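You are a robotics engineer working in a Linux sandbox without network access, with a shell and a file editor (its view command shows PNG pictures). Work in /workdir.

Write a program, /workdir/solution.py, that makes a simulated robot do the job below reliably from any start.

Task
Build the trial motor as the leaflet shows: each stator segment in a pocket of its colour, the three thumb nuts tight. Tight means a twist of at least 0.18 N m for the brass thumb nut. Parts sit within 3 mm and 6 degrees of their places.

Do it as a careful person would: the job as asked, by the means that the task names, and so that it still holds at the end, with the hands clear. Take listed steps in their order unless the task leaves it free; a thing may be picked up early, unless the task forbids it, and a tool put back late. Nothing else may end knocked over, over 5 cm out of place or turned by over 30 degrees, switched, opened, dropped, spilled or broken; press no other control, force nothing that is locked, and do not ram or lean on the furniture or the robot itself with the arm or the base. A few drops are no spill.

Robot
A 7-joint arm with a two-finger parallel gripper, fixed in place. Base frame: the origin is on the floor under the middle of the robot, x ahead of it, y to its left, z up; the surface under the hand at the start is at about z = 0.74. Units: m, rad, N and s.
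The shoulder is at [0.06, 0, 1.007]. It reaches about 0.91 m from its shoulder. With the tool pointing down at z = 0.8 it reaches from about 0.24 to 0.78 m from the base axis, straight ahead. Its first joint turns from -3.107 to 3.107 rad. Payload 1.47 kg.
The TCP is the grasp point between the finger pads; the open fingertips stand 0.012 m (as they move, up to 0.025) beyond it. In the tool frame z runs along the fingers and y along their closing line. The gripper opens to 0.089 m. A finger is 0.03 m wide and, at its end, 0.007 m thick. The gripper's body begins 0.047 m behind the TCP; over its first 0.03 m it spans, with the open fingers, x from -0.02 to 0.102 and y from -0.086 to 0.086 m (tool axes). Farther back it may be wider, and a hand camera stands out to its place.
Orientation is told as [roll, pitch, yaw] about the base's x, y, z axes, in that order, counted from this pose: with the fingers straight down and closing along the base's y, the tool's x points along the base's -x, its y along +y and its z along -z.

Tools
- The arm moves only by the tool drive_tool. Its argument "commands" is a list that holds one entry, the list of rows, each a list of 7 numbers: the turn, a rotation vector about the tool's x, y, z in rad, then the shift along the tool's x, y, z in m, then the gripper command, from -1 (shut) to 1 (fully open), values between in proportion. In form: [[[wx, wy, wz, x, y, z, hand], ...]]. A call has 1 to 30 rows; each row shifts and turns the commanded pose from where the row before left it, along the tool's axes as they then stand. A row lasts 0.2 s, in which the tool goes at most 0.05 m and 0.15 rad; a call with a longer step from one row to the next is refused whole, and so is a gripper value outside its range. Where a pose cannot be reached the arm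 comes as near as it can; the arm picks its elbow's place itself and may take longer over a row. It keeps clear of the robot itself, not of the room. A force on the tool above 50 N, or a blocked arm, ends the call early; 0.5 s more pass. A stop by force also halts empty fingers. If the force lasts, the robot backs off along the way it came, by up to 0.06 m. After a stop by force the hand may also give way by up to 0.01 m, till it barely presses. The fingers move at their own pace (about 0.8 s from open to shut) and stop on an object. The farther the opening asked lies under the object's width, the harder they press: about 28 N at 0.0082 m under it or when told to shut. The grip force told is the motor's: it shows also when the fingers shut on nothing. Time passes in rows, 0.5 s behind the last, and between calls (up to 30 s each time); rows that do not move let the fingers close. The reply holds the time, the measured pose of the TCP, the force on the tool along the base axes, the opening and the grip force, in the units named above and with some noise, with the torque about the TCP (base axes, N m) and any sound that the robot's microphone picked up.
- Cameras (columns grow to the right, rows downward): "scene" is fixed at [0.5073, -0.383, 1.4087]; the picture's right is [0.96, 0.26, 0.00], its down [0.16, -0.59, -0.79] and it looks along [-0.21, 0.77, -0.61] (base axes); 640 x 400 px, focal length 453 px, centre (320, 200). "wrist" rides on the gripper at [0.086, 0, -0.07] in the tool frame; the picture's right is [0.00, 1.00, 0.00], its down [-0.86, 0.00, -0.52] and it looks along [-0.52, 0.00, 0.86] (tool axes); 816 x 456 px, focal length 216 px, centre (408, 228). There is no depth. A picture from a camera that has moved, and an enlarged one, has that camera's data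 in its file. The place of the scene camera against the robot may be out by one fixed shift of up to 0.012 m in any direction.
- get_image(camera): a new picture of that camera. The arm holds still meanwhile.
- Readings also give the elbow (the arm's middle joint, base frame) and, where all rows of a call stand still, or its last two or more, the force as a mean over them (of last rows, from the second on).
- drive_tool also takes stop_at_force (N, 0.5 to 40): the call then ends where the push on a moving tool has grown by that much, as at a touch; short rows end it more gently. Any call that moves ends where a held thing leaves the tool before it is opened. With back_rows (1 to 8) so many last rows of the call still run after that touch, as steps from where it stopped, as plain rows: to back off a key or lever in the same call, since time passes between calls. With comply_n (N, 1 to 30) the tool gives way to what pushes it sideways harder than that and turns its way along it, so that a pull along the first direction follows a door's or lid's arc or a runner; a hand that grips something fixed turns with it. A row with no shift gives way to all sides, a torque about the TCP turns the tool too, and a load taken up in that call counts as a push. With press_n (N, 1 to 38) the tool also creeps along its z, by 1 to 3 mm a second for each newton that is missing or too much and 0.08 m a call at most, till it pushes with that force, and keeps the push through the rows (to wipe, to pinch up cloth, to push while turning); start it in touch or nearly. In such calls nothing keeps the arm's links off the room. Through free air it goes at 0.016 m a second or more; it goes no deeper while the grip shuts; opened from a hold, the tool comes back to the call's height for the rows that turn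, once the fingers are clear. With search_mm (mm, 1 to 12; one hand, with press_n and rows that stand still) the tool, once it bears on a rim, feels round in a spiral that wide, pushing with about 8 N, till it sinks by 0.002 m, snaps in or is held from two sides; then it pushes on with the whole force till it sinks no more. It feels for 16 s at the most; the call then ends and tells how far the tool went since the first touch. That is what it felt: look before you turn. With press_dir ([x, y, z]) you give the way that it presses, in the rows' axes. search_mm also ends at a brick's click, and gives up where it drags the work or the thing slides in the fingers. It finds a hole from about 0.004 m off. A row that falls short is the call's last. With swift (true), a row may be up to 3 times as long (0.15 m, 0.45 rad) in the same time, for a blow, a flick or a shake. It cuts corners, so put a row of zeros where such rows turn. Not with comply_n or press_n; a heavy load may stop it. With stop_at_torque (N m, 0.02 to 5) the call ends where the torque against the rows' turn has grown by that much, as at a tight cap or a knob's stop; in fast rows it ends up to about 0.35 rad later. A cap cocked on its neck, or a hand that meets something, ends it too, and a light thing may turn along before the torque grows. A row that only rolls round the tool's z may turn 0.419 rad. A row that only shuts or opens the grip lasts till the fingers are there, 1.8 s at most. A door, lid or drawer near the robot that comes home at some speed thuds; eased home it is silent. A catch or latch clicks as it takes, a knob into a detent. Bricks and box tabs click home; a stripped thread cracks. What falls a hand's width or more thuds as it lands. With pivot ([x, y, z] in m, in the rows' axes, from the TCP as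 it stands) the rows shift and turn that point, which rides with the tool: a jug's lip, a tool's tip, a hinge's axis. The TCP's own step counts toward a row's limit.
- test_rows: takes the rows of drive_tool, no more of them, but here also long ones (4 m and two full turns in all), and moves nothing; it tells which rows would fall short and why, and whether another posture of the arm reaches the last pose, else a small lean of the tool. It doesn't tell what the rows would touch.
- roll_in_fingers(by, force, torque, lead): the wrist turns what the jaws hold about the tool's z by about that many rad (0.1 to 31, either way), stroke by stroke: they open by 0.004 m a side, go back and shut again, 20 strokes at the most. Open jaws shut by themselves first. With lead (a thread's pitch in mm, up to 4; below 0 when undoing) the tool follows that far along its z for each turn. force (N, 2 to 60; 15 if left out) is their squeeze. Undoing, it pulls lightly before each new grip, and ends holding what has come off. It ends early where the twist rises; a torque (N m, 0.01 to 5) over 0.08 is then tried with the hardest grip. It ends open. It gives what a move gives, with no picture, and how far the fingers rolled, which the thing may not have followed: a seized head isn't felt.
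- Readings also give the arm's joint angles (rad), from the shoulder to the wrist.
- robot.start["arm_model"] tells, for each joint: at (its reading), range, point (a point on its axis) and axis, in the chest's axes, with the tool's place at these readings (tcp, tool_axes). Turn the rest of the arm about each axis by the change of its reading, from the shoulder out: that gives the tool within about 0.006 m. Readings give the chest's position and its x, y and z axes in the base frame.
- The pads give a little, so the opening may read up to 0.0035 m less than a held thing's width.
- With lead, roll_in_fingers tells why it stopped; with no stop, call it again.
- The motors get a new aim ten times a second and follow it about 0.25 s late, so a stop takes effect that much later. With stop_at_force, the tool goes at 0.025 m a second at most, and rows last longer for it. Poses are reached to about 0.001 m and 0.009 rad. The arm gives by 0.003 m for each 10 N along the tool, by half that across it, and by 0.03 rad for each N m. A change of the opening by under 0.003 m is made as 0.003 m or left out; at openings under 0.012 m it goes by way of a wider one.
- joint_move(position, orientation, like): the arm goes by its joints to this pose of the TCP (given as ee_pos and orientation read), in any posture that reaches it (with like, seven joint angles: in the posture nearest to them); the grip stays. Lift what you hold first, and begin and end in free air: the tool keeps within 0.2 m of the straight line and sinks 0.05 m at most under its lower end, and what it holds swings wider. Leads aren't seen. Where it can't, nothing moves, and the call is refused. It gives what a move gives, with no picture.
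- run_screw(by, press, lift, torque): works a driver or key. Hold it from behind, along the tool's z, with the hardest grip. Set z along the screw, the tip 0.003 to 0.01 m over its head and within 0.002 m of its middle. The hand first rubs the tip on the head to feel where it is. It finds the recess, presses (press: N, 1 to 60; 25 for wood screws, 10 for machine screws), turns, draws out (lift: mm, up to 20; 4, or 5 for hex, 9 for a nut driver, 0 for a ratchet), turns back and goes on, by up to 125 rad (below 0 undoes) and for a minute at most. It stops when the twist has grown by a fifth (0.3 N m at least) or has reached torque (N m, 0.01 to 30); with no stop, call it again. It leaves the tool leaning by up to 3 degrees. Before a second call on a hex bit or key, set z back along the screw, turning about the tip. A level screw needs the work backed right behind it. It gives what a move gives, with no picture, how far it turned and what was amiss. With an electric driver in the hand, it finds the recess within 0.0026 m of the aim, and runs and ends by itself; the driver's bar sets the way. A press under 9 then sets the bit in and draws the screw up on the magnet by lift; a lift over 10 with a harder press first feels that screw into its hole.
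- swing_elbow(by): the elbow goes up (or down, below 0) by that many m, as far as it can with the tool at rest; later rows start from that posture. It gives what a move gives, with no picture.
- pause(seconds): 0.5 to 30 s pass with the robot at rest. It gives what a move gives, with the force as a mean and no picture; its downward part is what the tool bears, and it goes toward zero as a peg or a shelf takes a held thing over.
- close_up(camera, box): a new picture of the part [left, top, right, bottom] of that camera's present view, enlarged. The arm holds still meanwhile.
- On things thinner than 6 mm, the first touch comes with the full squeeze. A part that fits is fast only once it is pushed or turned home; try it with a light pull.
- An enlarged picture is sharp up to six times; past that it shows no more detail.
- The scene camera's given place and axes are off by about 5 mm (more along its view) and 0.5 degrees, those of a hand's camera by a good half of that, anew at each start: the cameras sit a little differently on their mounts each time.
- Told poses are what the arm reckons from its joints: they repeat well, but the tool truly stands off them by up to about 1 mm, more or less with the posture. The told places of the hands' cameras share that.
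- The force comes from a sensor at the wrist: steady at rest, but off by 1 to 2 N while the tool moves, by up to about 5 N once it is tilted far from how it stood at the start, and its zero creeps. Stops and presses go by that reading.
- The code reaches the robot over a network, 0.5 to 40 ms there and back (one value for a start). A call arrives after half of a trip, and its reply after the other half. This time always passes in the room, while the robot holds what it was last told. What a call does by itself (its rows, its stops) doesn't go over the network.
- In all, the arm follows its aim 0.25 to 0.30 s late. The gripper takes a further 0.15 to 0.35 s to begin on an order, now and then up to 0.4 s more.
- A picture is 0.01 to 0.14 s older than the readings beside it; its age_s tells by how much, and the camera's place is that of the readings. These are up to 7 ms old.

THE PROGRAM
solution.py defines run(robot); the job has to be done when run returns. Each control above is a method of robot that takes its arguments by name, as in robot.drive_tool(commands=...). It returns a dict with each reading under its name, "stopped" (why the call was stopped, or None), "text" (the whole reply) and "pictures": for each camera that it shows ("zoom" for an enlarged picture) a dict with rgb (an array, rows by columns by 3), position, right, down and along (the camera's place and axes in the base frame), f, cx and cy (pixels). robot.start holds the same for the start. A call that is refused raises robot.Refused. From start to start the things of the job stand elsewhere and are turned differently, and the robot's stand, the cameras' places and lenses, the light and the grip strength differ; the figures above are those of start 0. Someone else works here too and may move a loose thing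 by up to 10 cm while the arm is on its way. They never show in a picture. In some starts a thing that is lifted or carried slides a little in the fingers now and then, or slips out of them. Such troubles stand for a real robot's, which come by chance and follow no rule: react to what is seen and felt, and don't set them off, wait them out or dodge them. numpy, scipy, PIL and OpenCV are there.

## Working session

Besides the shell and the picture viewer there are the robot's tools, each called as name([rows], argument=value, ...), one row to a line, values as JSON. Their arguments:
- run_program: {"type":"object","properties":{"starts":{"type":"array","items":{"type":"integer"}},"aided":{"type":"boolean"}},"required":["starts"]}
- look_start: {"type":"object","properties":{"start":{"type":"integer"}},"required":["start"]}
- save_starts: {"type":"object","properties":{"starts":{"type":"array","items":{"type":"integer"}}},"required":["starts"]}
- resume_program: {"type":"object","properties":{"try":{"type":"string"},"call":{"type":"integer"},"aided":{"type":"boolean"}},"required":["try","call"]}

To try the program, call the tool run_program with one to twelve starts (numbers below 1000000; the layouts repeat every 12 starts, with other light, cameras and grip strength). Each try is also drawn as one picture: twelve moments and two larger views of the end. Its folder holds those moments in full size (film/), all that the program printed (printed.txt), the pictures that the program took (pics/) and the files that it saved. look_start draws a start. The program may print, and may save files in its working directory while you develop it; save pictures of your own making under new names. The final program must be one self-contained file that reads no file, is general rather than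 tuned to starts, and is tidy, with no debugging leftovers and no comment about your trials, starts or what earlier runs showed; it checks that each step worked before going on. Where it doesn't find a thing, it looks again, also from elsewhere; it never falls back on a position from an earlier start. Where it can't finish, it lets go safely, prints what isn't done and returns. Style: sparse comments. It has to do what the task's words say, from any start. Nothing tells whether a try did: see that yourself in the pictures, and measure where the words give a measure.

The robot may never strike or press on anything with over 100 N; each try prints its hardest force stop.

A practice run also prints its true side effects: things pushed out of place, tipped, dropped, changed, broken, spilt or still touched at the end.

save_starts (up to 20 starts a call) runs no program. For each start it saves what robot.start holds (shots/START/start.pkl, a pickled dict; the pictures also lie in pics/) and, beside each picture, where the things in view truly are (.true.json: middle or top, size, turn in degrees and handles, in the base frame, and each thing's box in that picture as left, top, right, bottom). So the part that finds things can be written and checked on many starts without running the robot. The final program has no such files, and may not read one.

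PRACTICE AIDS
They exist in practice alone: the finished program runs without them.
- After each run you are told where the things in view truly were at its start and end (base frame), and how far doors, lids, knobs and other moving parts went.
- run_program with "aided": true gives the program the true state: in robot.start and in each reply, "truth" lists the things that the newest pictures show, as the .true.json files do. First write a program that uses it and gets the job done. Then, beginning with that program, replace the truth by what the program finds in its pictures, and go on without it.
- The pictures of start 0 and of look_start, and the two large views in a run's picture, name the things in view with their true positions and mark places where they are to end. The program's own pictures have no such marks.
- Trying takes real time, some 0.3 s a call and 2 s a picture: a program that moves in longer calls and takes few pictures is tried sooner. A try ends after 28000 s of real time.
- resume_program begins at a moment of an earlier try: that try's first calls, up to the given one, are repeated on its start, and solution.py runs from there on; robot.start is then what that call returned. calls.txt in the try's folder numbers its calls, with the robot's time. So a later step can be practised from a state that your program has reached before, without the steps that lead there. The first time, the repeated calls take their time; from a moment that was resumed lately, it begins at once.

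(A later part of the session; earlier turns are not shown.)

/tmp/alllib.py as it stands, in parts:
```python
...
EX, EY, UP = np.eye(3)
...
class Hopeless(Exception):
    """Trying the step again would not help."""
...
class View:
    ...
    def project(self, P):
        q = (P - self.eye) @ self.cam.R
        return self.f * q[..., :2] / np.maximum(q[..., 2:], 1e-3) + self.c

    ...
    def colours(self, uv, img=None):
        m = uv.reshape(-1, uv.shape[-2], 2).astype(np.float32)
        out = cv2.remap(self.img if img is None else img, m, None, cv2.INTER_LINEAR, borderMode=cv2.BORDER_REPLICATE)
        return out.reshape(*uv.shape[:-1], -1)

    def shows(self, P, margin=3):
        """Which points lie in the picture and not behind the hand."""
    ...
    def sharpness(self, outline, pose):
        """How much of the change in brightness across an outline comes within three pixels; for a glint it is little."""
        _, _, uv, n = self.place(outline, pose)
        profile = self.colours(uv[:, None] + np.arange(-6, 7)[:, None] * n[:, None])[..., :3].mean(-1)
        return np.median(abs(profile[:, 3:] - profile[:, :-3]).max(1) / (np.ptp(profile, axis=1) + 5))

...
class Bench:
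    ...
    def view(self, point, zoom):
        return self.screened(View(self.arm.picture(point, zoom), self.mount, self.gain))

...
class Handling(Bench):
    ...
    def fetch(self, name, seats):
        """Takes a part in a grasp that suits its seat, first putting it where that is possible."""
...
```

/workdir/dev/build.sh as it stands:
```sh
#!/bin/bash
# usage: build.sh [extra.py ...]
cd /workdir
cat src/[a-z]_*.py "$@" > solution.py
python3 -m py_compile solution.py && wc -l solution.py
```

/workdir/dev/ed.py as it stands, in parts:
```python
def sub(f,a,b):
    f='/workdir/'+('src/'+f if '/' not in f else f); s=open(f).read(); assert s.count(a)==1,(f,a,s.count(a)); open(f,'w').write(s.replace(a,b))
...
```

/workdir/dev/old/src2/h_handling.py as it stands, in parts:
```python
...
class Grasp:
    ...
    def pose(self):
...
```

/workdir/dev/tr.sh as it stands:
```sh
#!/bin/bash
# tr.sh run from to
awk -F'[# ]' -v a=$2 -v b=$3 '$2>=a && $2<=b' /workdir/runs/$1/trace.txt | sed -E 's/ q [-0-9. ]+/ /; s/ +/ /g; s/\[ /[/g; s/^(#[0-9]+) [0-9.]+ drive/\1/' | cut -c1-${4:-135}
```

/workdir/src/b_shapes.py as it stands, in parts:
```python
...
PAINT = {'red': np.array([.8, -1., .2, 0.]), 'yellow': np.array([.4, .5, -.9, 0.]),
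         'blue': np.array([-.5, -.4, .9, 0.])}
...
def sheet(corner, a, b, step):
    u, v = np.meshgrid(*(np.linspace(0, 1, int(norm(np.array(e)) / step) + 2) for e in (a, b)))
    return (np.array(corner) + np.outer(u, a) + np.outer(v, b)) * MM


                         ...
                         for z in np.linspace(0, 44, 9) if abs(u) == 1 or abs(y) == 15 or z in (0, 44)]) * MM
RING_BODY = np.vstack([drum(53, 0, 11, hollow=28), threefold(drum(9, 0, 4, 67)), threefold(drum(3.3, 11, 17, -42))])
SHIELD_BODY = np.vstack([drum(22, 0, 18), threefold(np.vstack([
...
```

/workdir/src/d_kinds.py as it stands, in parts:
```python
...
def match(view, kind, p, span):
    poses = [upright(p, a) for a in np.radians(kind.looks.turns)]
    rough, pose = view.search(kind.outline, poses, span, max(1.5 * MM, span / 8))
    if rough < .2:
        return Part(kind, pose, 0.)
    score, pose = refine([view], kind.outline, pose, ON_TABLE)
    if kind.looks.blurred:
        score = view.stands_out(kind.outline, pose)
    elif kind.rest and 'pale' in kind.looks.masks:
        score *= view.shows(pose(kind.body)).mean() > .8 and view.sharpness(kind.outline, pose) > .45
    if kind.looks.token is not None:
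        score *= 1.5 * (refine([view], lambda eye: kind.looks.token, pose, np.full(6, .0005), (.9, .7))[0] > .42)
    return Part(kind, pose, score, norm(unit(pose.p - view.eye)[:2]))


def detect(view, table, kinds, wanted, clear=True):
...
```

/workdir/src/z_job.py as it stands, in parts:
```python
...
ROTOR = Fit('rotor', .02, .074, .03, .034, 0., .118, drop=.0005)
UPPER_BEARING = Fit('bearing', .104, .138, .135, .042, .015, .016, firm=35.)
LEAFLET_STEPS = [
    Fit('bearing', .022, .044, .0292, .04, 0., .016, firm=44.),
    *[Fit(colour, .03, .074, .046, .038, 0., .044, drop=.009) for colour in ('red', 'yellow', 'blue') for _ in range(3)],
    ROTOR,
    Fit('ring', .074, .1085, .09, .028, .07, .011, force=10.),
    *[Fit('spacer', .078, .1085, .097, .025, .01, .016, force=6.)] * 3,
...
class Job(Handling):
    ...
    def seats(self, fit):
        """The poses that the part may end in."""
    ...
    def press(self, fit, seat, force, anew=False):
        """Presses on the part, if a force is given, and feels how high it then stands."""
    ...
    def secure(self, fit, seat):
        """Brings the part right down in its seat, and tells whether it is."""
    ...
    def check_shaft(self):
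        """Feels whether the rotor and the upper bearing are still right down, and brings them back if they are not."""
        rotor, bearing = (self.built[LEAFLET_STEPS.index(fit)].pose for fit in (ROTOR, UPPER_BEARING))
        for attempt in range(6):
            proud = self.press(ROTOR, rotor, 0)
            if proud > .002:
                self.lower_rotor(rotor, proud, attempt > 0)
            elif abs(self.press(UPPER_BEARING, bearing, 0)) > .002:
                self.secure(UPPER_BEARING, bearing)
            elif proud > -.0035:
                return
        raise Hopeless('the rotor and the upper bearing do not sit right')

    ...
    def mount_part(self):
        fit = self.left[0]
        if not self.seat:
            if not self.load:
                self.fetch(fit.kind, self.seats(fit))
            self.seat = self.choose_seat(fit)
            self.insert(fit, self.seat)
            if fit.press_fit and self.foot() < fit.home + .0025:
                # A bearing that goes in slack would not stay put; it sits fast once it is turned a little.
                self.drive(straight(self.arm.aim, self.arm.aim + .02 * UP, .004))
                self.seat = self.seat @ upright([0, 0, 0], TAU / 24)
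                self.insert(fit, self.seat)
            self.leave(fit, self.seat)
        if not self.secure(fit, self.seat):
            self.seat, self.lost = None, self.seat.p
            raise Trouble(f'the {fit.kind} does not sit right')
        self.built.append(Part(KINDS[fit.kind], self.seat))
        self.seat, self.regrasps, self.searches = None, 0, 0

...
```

```bash
cd /workdir/dev; cat ed.py; cat > e1.py <<'EOF'
from ed import *
sub('b_shapes.py', '''RING_BODY = np.vstack''', '''SEGMENT_CAP = sheet([-8, 8, 44], 16 * EX, 4 * EY, 4)
RING_BODY = np.vstack''')
sub('d_kinds.py', '''        score *= view.shows(pose(kind.body)).mean() > .8 and view.sharpness(kind.outline, pose) > .45
''', '''        score *= view.shows(pose(kind.body)).mean() > .8 and view.sharpness(kind.outline, pose) > .45
    elif kind.name in PAINT and not kind.rest:
        # Upside down, a segment has much the same outline, but bare steel on top.
        cap = pose(SEGMENT_CAP)
        score *= np.mean(view.shows(cap) & (view.colours(view.project(cap)) @ PAINT[kind.name] < 30)) < .5
''')
sub('z_job.py', '''        """Feels whether the rotor and the upper bearing are still right down, and brings them back if they are not."""
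        rotor, bearing = (self.built[LEAFLET_STEPS.index(fit)].pose for fit in (ROTOR, UPPER_BEARING))
''', '''        """Feels whether the rotor and, once it is in, the upper bearing are right down, and brings them back if not."""
        rotor, *bearing = (part.pose for fit, part in zip(LEAFLET_STEPS, self.built) if fit in (ROTOR, UPPER_BEARING))
''')
sub('z_job.py', '''            elif abs(self.press(UPPER_BEARING, bearing, 0)) > .002:
                self.secure(UPPER_BEARING, bearing)
''', '''            elif bearing and abs(self.press(UPPER_BEARING, *bearing, 0)) > .002:
                self.secure(UPPER_BEARING, *bearing)
''')
sub('z_job.py', '''        raise Hopeless('the rotor and the upper bearing do not sit right')''', '''        raise Hopeless('the parts on the shaft do not sit right')''')
sub('z_job.py', '''            if not self.load:
                self.fetch(fit.kind, self.seats(fit))
''', '''            if not self.load:
                if fit is UPPER_BEARING:
                    self.check_shaft()
                self.fetch(fit.kind, self.seats(fit))
''')
EOF
python3 e1.py; cd ..; cat dev/resume.sh; dev/resume.sh 072_start1078 457
```

```text
def sub(f,a,b):
    f='/workdir/'+('src/'+f if '/' not in f else f); s=open(f).read(); assert s.count(a)==1,(f,a,s.count(a)); open(f,'w').write(s.replace(a,b))
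def cut(f,a,b,new):
    f='/workdir/'+('src/'+f if '/' not in f else f); s=open(f).read(); i=s.index(a); j=s.index(b,i) if b else len(s); open(f,'w').write(s[:i]+new+s[j:])
#!/bin/bash
# usage: resume.sh run call [stop_after] [extra.py]: builds a solution that carries on from the state saved at that call
cd /workdir
echo "STATE=_json.loads('''$(grep "^$2 " runs/$1/states.txt | tail -1 | cut -d' ' -f2-)'''); FIRST=$2; STOP_AFTER=${3:-99}" > /tmp/state.py
dev/build.sh dev/log.py /tmp/state.py $4
2122 solution.py
```

resume_program(try="072_start1078", call=457)

```text
start 1078: the program ran to its end; ended at 1715 s after 224 calls; force stops 0; side effects: none; picture: runs/073_start1078/film.png
truly, at the start (base frame, m): trial motor housing middle [0.449, 0.449, 0.794], turned -45.0 degrees; red stator segment middle [0.232, 0.708, 0.762], turned 140.0 degrees; yellow stator segment middle [0.178, 0.624, 0.762], turned -15.0 degrees; blue stator segment middle [0.306, 0.516, 0.762], turned -53.0 degrees; red stator segment middle [0.374, 0.553, 0.762], turned 150.0 degrees; yellow stator segment middle [0.158, 0.792, 0.762], turned -141.0 degrees; blue stator segment middle [0.564, 0.513, 0.762], turned -120.0 degrees; red stator segment middle [0.067, 0.689, 0.762], turned -83.0 degrees; yellow stator segment middle [0.438, 0.611, 0.762], turned -70.0 degrees; blue stator segment middle [0.262, 0.598, 0.762], turned -66.0 degrees; motor bearing middle [0.14, 0.501, 0.748], turned 81.0 degrees; motor bearing middle [0.263, 0.381, 0.748], turned -53.0 degrees; magnet rotor middle [0.83, 0.162, 0.799], turned -123.0 degrees; terminal ring middle [0.531, 0.247, 0.749], turned -137.0 degrees; three-armed end shield middle [0.644, 0.393, 0.749], turned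 -42.0 degrees; white spacer middle [0.735, -0.012, 0.748], turned 59.0 degrees
truly, at the end (base frame, m): trial motor housing middle [0.449, 0.449, 0.794], turned -45.0 degrees; red stator segment middle [0.478, 0.479, 0.792], turned -45.0 degrees; yellow stator segment middle [0.452, 0.49, 0.792], turned -5.0 degrees; blue stator segment middle [0.432, 0.413, 0.792], turned 155.0 degrees; red stator segment middle [0.41, 0.46, 0.792], turned 75.0 degrees; yellow stator segment middle [0.412, 0.431, 0.792], turned 115.0 degrees; blue stator segment middle [0.426, 0.483, 0.792], turned 35.0 degrees; red stator segment middle [0.459, 0.41, 0.792], turned -165.0 degrees; yellow stator segment middle [0.483, 0.426, 0.792], turned -125.0 degrees; blue stator segment middle [0.49, 0.453, 0.792], turned -85.0 degrees; motor bearing middle [0.449, 0.449, 0.854], turned 45.0 degrees; magnet rotor middle [0.449, 0.449, 0.819], turned -70.0 degrees; terminal ring middle [0.44, 0.441, 0.822], turned -165.0 degrees; three-armed end shield middle [0.461, 0.445, 0.843], turned -45.0 degrees; white spacer middle [0.477, 0.51, 0.826], turned 113.0 degrees; white spacer middle [0.488, 0.394, 0.826], turned 96.0 degrees
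The motor is built, and its nuts are tight.
```

```bash
cd /workdir; cut -c1-150 runs/073_start1078/log.txt | head -70; cat dev/sum.sh
```

```text
#461 ---- bearing
#465 t826 press proud 7.0 rotor 0N
#486 t860 push left 4.8 w0.0
#489 t863 press proud 0.0 rotor 35N
#493 t873 press proud 0.0 rotor 0N
#495 t878 notice bea91(140,501) | 4
#495 t878 approach bea91(140,501) lean 0.00 tw -1.1 cost 0.0 open 48 suits 1 rights () 
#500 t885 take w32.0 F[-0.1 -0.4 -0.5] q[-0.2  0.1 -1.2]
#502 t890 measure_load  0.95>0.95 d[ 0.  -0.   0.2] r[0.  0.1 0. ] w32.0 
#504 t893 foot 133.2 F[ 0.5 -0.6 -2.6]
#504 t893 foot 133.2 F[ 0.5 -0.6 -2.6]
#510 t898 push left 1.2 w32.0
#530 t919 push left 4.9 w15.1
#533 t923 press proud 0.2 bearing 35N
#537 t933 press proud -0.1 rotor 0N
#541 t942 press proud 1.9 bearing 0N
#546 ---- nut
   joint_move #549 [ 0.2  0.1  0.   1.7 -0.   1.3 -1.4]
#551 t961 notice nut97(602,123) nut95(680,141) nut94(660,78) | 3
#551 t961 approach nut97(602,123) lean 0.00 tw -1.4 cost 0.0 open 42 suits 1 rights () 
#556 t968 take w25.9 F[-0.2 -0.2 -0.5] q[ 0.  -0.  -1.4]
#558 t974 measure_load  0.95>0.95 d[-0.9  0.3  0.2] r[-0.   0.1  0. ] w25.9 
#560 t976 foot 105.6 F[-0.1 -0.6  0.7]
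   roll 13.003 5 [487.5 394.5 875.5]
   roll 13.003 5 [487.1 394.  871. ]
   roll 4.992 3 [487.  394.1 871.9]
   !! #570 roll_in_fingers the twist at the wrist rose to the torque asked for
   roll 1.204 3 [487.4 394.5 871.5]
#570 t1118 turn 32.2
#573 t1120 inspect nut 0.71 high 1.0 
#577 ---- nut
#579 t1134 notice nut94(661,79) | 2
#579 t1134 approach nut94(661,79) lean 0.00 tw 1.3 cost 0.0 open 42 suits 1 rights () 
#583 t1140 take w26.3 F[-0.2 -0.4 -0.3] q[-0.3  0.2  1.1]
#586 t1147 measure_load  0.94>0.94 d[ 0.1 -0.6  0.2] r[ 0.   0.1 -0. ] w26.3 
#588 t1150 foot 105.7 F[-0.3 -0.1  0.3]
   roll 13.003 6 [382.1 443.7 875. ]
   roll 13.003 5 [382.5 442.3 870.2]
   roll 4.992 3 [382.2 442.9 871.7]
   !! #596 roll_in_fingers the twist at the wrist rose to the torque asked for
   roll 4.206 4 [382.5 442.9 872.3]
#596 t1313 turn 35.2
#599 t1316 inspect nut 0.94 high -0.8 
#603 ---- nut
#605 t1326 notice nut95(681,142) | 1
#605 t1326 approach nut95(681,142) lean 0.00 tw 1.4 cost 0.0 open 42 suits 1 rights () 
#610 t1334 take w26.3 F[-0.7 -0.2 -0.6] q[-0.1  0.1  1.3]
#612 t1340 measure_load  0.87>0.87 d[-0.5 -0.4 -0. ] r[-0. -0. -0.] w26.3 
#614 t1343 foot 107.3 F[-0.7  0.5  0.3]
#616 t1344 measure_load  0.60>0.87 d[-1.5 -0.   3.1] r[0.2 0.4 0. ] w26.3 
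#618 t1347 foot 104.8 F[ 0.7  2.1 -2.3]
   roll 13.003 6 [476.9 511.1 877.9]
   roll 13.003 6 [477.  510.  870.2]
   roll 4.992 4 [477.5 510.5 871.7]
   !! #627 roll_in_fingers the twist at the wrist rose to the torque asked for
   roll 6.056 6 [477.2 509.9 871.5]
#627 t1525 turn 37.1
#630 t1527 inspect nut 0.79 high 0.1 
   !! #636 roll_in_fingers the twist at the wrist rose to the torque asked for
   roll 5.411 5 [488.2 394.3 871. ]
#636 t1573 turn 5.4
   !! #644 roll_in_fingers the twist at the wrist rose to the torque asked for
   roll 2.234 3 [382.4 442.8 869.9]
#644 t1601 turn 2.2
   !! #650 roll_in_fingers the twist at the wrist rose to the torque asked for
   roll 0.471 2 [477.6 510.2 869.5]
#650 t1626 turn 0.5
   !! #656 roll_in_fingers the twist at the wrist rose to the torque asked for
   roll 0.017 2 [487.5 394.3 870.6]
#656 t1647 turn 0.0
#!/bin/bash
# usage: sum.sh NNN : notable lines of each log of a run
for d in /workdir/runs/$1_*; do echo "== $(basename $d) $(grep -o 'H \[[^]]*\]' $d/log.txt) $(tail -1 $d/log.txt)"; grep -E "RAISES|!!|~~|UNSEEN|find_stray|press proud|high None" $d/log.txt | grep -v "twist at the wrist rose\|held thing left\|find_stray none\|has left the fingers\|proud -\?0\.[0-9]\|~~.*click" | cut -c1-${2:-140} | head -${3:-8}; done
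```

```bash
cd /workdir; tail -8 runs/073_start1078/log.txt | cut -c1-150;  dev/tr.sh 073_start1078 503 543; grep -h "press proud.*bearing 0N" runs/0{67,68,72}_*/log.txt | awk '{print $5}' | sort -n | tr '\n' ' '
```

```text
   roll 0.367 2 [382.3 443.4 869.9]
#662 t1669 turn 0.4
   !! #668 roll_in_fingers the twist at the wrist rose to the torque asked for
   roll 0.017 2 [477.6 510.  870.1]
#668 t1690 turn 0.0
#676 t1704 press proud -0.3 rotor 0N
#680 t1713 press proud 1.9 bearing 0N
cpu 4
#503 2 [449.4 448.8 920.4] [0.3 0.4 -75.3] F [0.2 0. -0.6] T [-1. 2. 1.] w32.0 g28 
#504 17 [449. 448.6 907.8] [0.2 0.3 -75.3] F [0.5 -0.6 -2.6] T [4. 0. 0.] w32.0 g28 stopped in row 8: the force on the tool changed by 
#505 1 [449.2 448.9 908.4] [0.4 0.5 -75.4] F [-0.4 -1.2 3.1] T [-3. 2. -1.] w32.0 g28 
#506 1 [449.5 449.1 907.6] [0.5 0.6 -75.3] F [-0.9 -1.7 7.5] T [-2. 4. -1.] w32.0 g28 
#507 1 [449.4 448.3 905.7] [0.7 0.8 -75.3] F [0.3 -0.4 8.5] T [4. 5. 0.] w32.0 g28 
#508 1 [449.4 448.5 904.3] [0.8 0.8 -75.4] F [-0.3 -2. 11.4] T [6. 4. 1.] w32.0 g28 
#509 1 [449.3 448.2 903.9] [0.8 0.9 -75.3] F [-1.8 -1.8 14.6] T [-2. 6. 0.] w32.0 g28 
#510 2 [449. 448.3 904. ] [0.1 0.3 -75.3] F [0.4 0. -3.1] T [1. 1. 0.] w32.0 g28 
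#511 1 [450.1 449.2 905.8] [0.1 0.3 -75.3] F [-0.1 -0.5 0.2] T [5. -2. 1.] w42.1 g0 
#512 5 [449.4 449.4 975.9] [0.1 0.3 -75.3] F [0.1 -0.2 0.1] T [2. 0. 1.] w42.1 g0 
#513 1 [449.4 449.4 975.8] [0.1 0.3 -75.3] F [0.1 -0.2 0. ] T [1. 1. 1.] w15.1 g0 
#514 7 [448.8 449.5 923.2] [0. -0.3 -74.8] F [0. -0.4 0.1] T [5. -1. 1.] w15.1 g0 
#515 2 [448.7 449.5 924.6] [0.1 -0.2 -74.8] F [0.2 -0.2 0.1] T [3. 3. 0.] w15.1 g0 
#516 18 [449.6 449.4 910.9] [0. -0.3 -74.8] F [-0.2 -0.7 1. ] T [3. -2. 1.] w15.1 g0 stopped in row 8: the force on the tool changed by
#517 1 [449.3 449.1 910.8] [0.2 -0.1 -74.8] F [0.6 -0.3 5.7] T [-3. 5. 1.] w15.1 g0 
#518 1 [449.2 449. 910.7] [0.4 0. -74.8] F [-0.9 -1.5 10.6] T [-2. 2. 1.] w15.1 g0 
#519 1 [449.5 449.3 910.5] [0.6 0.2 -74.8] F [-1.8 -2.8 15.7] T [-4. 6. -1.] w15.1 g1 
#520 1 [448.7 448.4 906.9] [0.9 0.5 -74.8] F [-0.3 -0.5 14.7] T [7. 2. 1.] w15.1 g0 
#521 1 [448.5 448.5 902.6] [1. 0.5 -74.9] F [0.4 -0.6 14.8] T [7. -3. 1.] w15.1 g0 
#522 1 [448.7 448.1 899. ] [1. 0.6 -74.8] F [0.3 0.6 14.7] T [4. 1. -1.] w15.1 g0 
#523 1 [448.8 448.3 894.1] [0.9 0.5 -74.9] F [-0.2 -0.9 14.9] T [5. 1. 1.] w15.1 g0 
#524 1 [448.6 448.7 890.9] [1. 0.5 -74.9] F [-0.2 -0.9 15.4] T [5. -2. 1.] w15.1 g0 
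#525 1 [448.7 448.5 886.7] [0.9 0.5 -74.9] F [0. -0.7 14.8] T [7. -1. 0.] w15.1 g0 
#526 1 [448.8 448.2 885.1] [1. 0.6 -74.9] F [0.1 0.8 18.3] T [1. 3. 1.] w15.1 g1 
#527 1 [449.1 448.4 885. ] [0.8 0.6 -74.9] F [-2.6 -3.2 23.9] T [-15. 19. 3.] w15.1 g1 
#528 1 [448.8 448.3 885. ] [1. 0.7 -74.9] F [-2.1 -2.7 29. ] T [-19. 23. 2.] w15.5 g2 
#529 1 [448.4 448.2 884.9] [0.9 0.8 -75. ] F [-1.3 -3.3 34.2] T [-31. 57. 6.] w13.7 g10 
#530 3 [448.9 448.5 884.9] [0. 0.1 -75.1] F [-0.1 -0.3 0.3] T [3. 0. 0.] w15.1 g0 
#531 2 [448.9 448.9 890.1] [0. 0.1 -75.1] F [0.1 -0.3 0.1] T [4. 2. 0.] w14.8 g0 
#532 4 [449. 449.4 885.2] [0. 0. -75.1] F [0.2 -0.6 0.7] T [2. 2. 1.] w14.8 g0 stopped in row 4: the force on the tool changed by as mu
#533 5 [448.9 449.3 945.5] [0. 0.1 -75.1] F [0. -0.4 0. ] T [4. -1. 0.] w14.8 g0 
#534 1 [448.7 449.4 944.5] [0. 0.1 -75.1] F [0.2 -0.3 0.1] T [4. 2. 0.] w0.0 g22 
#535 6 [449. 449.5 961.6] [0. 0.1 -75.1] F [0.2 -0.2 0. ] T [2. 4. 0.] w0.0 g23 
#536 26 [448.8 449.5 902.2] [0. 0.1 -75.1] F [0.1 -0.3 0.2] T [4. 1. 1.] w0.0 g22 stopped in row 26: the force on the tool changed by a
#537 4 [449.4 449.3 962.2] [0. 0.1 -75.1] F [-0.1 -0.4 0.1] T [6. 0. 0.] w0.0 g22 
#538 1 [449.4 449.4 962.1] [0. 0.1 -75.1] F [-0.1 -0.4 0.2] T [5. -2. 1.] w14.8 g0 
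#539 7 [449.5 449.3 923.9] [0. 0.1 -75.1] F [0. -0.4 0.1] T [4. -2. 2.] w14.8 g0 
#540 18 [449.7 448.8 886.9] [0. 0.1 -75.1] F [0.1 -0.6 0.6] T [7. -1. 1.] w14.8 g0 stopped in row 17: the force on the tool changed by 
#541 5 [449.4 449. 947.2] [0. 0.1 -75.1] F [-0.2 -0.5 -0.1] T [6. -3. -1.] w14.8 g0 
#542 10 [428.8 359.1 954.3] [0. 11.2 -61.9] F [-0.1 -0.1 0.3] T [0. -4. -1.] w88.9 g0 
-0.2 -0.1 0.1 0.1 0.1 0.1 0.2 0.2 0.2 0.2 0.2 0.2 0.2 0.2 0.2 0.2 0.2 0.2 0.2 0.3 0.3 0.3 0.3 0.3 0.3 0.3 0.3 0.3 0.3 0.3 0.3 0.3 0.4 0.4 0.4 0.4 0.4 0.4 0.4 0.4 0.4 0.4 0.4 0.4 0.5 0.5 0.5 0.5 0.5 0.5 0.5 0.5 0.5 0.5 0.5 0.6 0.6 0.6 0.7 
```

```bash
cd /workdir; grep -h "press proud.*rotor 0N" runs/0{50,51,67,68,72}_*/log.txt | awk '{print $5}' | sort -n | tr '\n' ' '; cd dev; cat > e1.py <<'EOF'
from ed import *
sub('z_job.py', '''            proud = self.press(ROTOR, rotor, 0)
            if proud > .002:
''', '''            proud, limit = self.press(ROTOR, rotor, 0), .0015 + .0002 * attempt
            if proud > limit:
''')
sub('z_job.py', '''*bearing, 0)) > .002:''', '''*bearing, 0)) > limit:''')
EOF
python3 e1.py; cd ..; grep -n "^20[0-9] \|^21[0-9] \|^19[0-9] " runs/072_start1084/states.txt | cut -c1-12;  grep -E "^#(19|20|21|22)[0-9] " runs/072_start1084/log.txt | cut -c1-150
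```

```text
-0.3 -0.3 -0.3 -0.2 -0.2 -0.2 -0.2 -0.1 -0.1 -0.1 -0.1 -0.1 -0.1 -0.1 -0.1 -0.1 -0.1 -0.1 -0.1 -0.1 -0.1 -0.1 -0.0 -0.0 -0.0 -0.0 -0.0 -0.0 -0.0 -0.0 -0.0 -0.0 -0.0 -0.0 -0.0 -0.0 -0.0 -0.0 -0.0 -0.0 -0.0 0.0 0.1 0.1 0.1 0.1 0.1 0.1 0.1 0.1 0.1 0.1 0.1 0.2 0.2 0.2 0.2 0.2 0.3 #202 t363 take_stock 15 shi72(694,269) rin100(531,134) red/2/74(269,439) blu75(103,446) blu78(325,262) yel63(193,459) yel79(490,516) yel70(214,518) bl
#210 t390 notice yel97(193,459) yel95(214,518) red91(268,439) | 15
#215 t400 notice yel92(193,459) red/2/85(267,439) yel76(213,518) | 15
#217 t404 notice yel97(213,518) yel95(193,459) red89(268,439) | 15
#219 t407 notice yel89(193,459) red/2/82(267,439) yel76(213,518) | 15
#221 t411 notice yel98(213,518) yel94(193,459) red91(268,439) | 15
#223 t414 notice yel89(193,459) red78(268,439) yel68(213,518) | 15
#223 t414 approach red78(268,439) lean 0.00 tw 1.2 cost 0.0 open 46 suits 1 rights () 
#228 t422 take w30.1 F[-0.5 -0.2 -1.2] q[ 0.4 -0.2  1.4]
```

```bash
cd /workdir; cut -d' ' -f1 runs/072_start1084/states.txt | tr '\n' ' '; grep -E "^#(1[4-9])[0-9] " runs/072_start1084/log.txt | cut -c1-150 | tail -22; sed -n '/STATE/,+12p' dev/log.py | head -60
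```

```text
40 81 92 112 131 151 186 249 273 292 320 342 361 380 445 465 485 508 542 564 620 634 658 692 707 #141 t257 foot 38.5 F[-0.2  0.  -1.3]
#144 t260 inspect red 0.90 high 0.2 
#151 ---- red
#153 t274 notice red96(398,633) | 16
#153 t274 approach red96(398,633) lean 0.00 tw 1.6 cost 1.0 open 51 suits 0 rights () 
#161 t286 take w35.2 F[-0.4  0.  -2. ] q[ 0.1 -0.1  1.7]
#166 t299 put_down red100(284,402) q[ 0.1 -0.   1.6]
#168 t303 notice yel92(193,459) red85(284,402) | 16
#168 t303 approach red85(284,402) lean 0.00 tw 0.4 cost 0.0 open 46 suits 1 rights () 
#173 t311 take w30.1 F[-0.4  0.5 -1.5] q[ 0.2 -0.1  0.4]
#177 t317 notice yel86(489,516) blu85(324,263) yel77(214,518) yel76(193,459) blu63(327,609) | 15
#180 t327 notice rin59(530,136) blu59(323,264) yel56(488,515) bea80(569,418) spa64(608,397) | 17
#186 t339 find_stray none
#186 ---- red
    d=STATE; L=lambda ps:[Part(KINDS[n] if i<0 else FALLEN[n][i],_U(v)) for n,i,v in ps]
    s.mount,s.gain,s.table=np.array(d['mount']),np.array(d['gain']),d['table']; s.housing,s.plate,s.studs,s.leaflet=map(_U,d['poses'])
    s.pockets=[_U(x) for x in d['pockets']]; s.colours=d['colours']; s.loose,s.stands,s.built=L(d['loose']),L(d['stands']),L(d['built'])
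    s.known_top=[np.array(x) for x in d['top']]; s.may_lie=set(d['lie']); s.arm.asked=d['asked']
_mp=Job.mount_part
def _mount(s):
    _dump(s); _p('#%d ---- %s'%(s.robot.n,s.left[0].kind))
    if len(s.built)>=STOP_AFTER: raise SystemExit
    try: return _mp(s)
    except Exception as e:
        if not isinstance(e,(Trouble,Hopeless)):
            import traceback; _p('RAISES EXC',traceback.format_exc())
        raise
STATE=None; STOP_AFTER=99; FIRST=0
_run=run
def run(robot):
    t=_time.process_time()
    r=_R(robot); r.n=FIRST
    if STATE:
        r.start['pictures']['wrist']={'f':215.6,'cx':408.,'cy':228.}; Job.explore=_restore
    try: _run(r)
    except SystemExit: pass
    finally: _p('cpu %.0f'%(_time.process_time()-t))
```

```bash
cd /workdir; dev/resume.sh 072_start1084 186 4
```

```text
2122 solution.py
```

resume_program(try="072_start1084", call=186)

```text
start 1084: the program ran to its end; ended at 497 s after 79 calls; force stops 0; side effects: none; picture: runs/074_start1084/film.png
truly, at the start (base frame, m): trial motor housing middle [0.484, 0.343, 0.794], turned -45.0 degrees; red stator segment middle [0.339, 0.413, 0.762], turned -72.0 degrees; yellow stator segment middle [0.213, 0.519, 0.762], turned -130.0 degrees; blue stator segment middle [0.324, 0.263, 0.762], turned -44.0 degrees; red stator segment middle [0.603, 0.466, 0.762], turned -136.0 degrees; yellow stator segment middle [0.193, 0.459, 0.762], turned -129.0 degrees; blue stator segment middle [0.103, 0.446, 0.762], turned 134.0 degrees; red stator segment middle [0.368, 0.565, 0.762], turned -141.0 degrees; yellow stator segment middle [0.489, 0.516, 0.762], turned 56.0 degrees; blue stator segment middle [0.324, 0.609, 0.762], turned 2.0 degrees; motor bearing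 middle [0.569, 0.418, 0.748], turned -106.0 degrees; motor bearing middle [0.386, 0.46, 0.748], turned 59.0 degrees; magnet rotor middle [0.874, 0.324, 0.799], turned -164.0 degrees; terminal ring middle [0.542, 0.129, 0.749], turned -55.0 degrees; three-armed end shield middle [0.704, 0.262, 0.749], turned -62.0 degrees; white spacer middle [0.724, -0.041, 0.748], turned -99.0 degrees
truly, at the end (base frame, m): trial motor housing middle [0.484, 0.343, 0.794], turned -45.0 degrees; red stator segment middle [0.513, 0.372, 0.792], turned -45.0 degrees; yellow stator segment middle [0.213, 0.519, 0.762], turned -130.0 degrees; blue stator segment middle [0.324, 0.263, 0.762], turned -44.0 degrees; red stator segment middle [0.495, 0.304, 0.792], turned -165.0 degrees; yellow stator segment middle [0.193, 0.459, 0.762], turned -129.0 degrees; blue stator segment middle [0.103, 0.446, 0.762], turned 134.0 degrees; red stator segment middle [0.445, 0.354, 0.792], turned 75.0 degrees; yellow stator segment middle [0.489, 0.516, 0.762], turned 56.0 degrees; blue stator segment middle [0.324, 0.609, 0.762], turned 2.0 degrees; motor bearing middle [0.569, 0.418, 0.748], turned -106.0 degrees; motor bearing middle [0.485, 0.343, 0.77], turned 67.0 degrees; magnet rotor middle [0.874, 0.324, 0.799], turned -164.0 degrees; terminal ring middle [0.542, 0.129, 0.749], turned -55.0 degrees; three-armed end shield middle [0.704, 0.262, 0.749], turned -62.0 degrees; white spacer middle [0.724, -0.041, 0.748], turned -99.0 degrees
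```

```bash
cd /workdir; cut -c1-170 runs/074_start1084/log.txt | head -50
```

```text
#191 ---- red
#207 t368 take_stock 15 shi71(694,269) rin100(532,135) yel69(193,459) blu65(103,446) yel76(214,519) red/2/64(269,439) blu78(324,609) yel78(490,516) blu74(325,263) bea86(5
   joint_move #209 [-0.5 -0.1  0.   2.  -0.   1.3  1.6]
   joint_move #212 [ 0.3 -0.   0.8  1.9  0.   1.3  1.3]
   joint_move #213 [ 0.3 -0.   0.8  1.9  0.   1.3  1.3]
#215 t396 notice yel97(213,519) yel95(193,459) red/2/79(267,439) | 15
#215 t396 approach red/2/79(267,439) lean 0.30 tw 1.2 cost 0.0 open 46 suits 0 rights (1.05, 0.92, 0.8) 
#221 t407 take w30.1 F[-0.6 -0.3 -1.7] q[ 0.8 -0.1  1.2]
#226 t422 put_down red100(315,446) q[-0.3 -0.1  0.2]
#228 t426 notice yel89(213,518) yel79(193,459) red/3/74(324,463) | 15
#230 t430 notice yel95(213,518) yel87(193,459) red/3/77(323,463) | 15
#230 t430 approach red/3/77(323,463) lean 0.43 tw 0.1 cost 0.0 open 46 suits 0 rights (1.05,) 
#235 t441 take w30.1 F[-0.4 -0.3 -1.5] q[ 0.3 -0.5  0.5]
#240 t454 put_down red100(320,463) q[-0.5 -0.1  0.3]
   joint_move #243 [ 1.   0.1  0.   1.7 -0.   1.3  0. ]
#245 t465 notice yel89(213,518) red84(322,464) yel82(193,459) | 15
#245 t465 approach red84(322,464) lean 0.00 tw 0.1 cost 0.0 open 46 suits 1 rights () 
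#250 t472 take w30.1 F[-0.6  0.1 -1.4] q[ 0.  -0.   0.1]
#252 t479 measure_load  0.68>0.68 d[-0.8 -0.3 -0. ] r[-0.  -0.   0.2] w30.1 
#254 t484 foot 38.3 F[-0.6  0.1 -1.1]
#257 t487 inspect red 0.89 high 0.6 
#265 ---- yellow
cpu 19
```

```bash
cd /workdir; mkdir -p dev/old/src17 && cp src/*.py dev/old/src17/; dev/build.sh dev/log.py
```

```text
2121 solution.py
```

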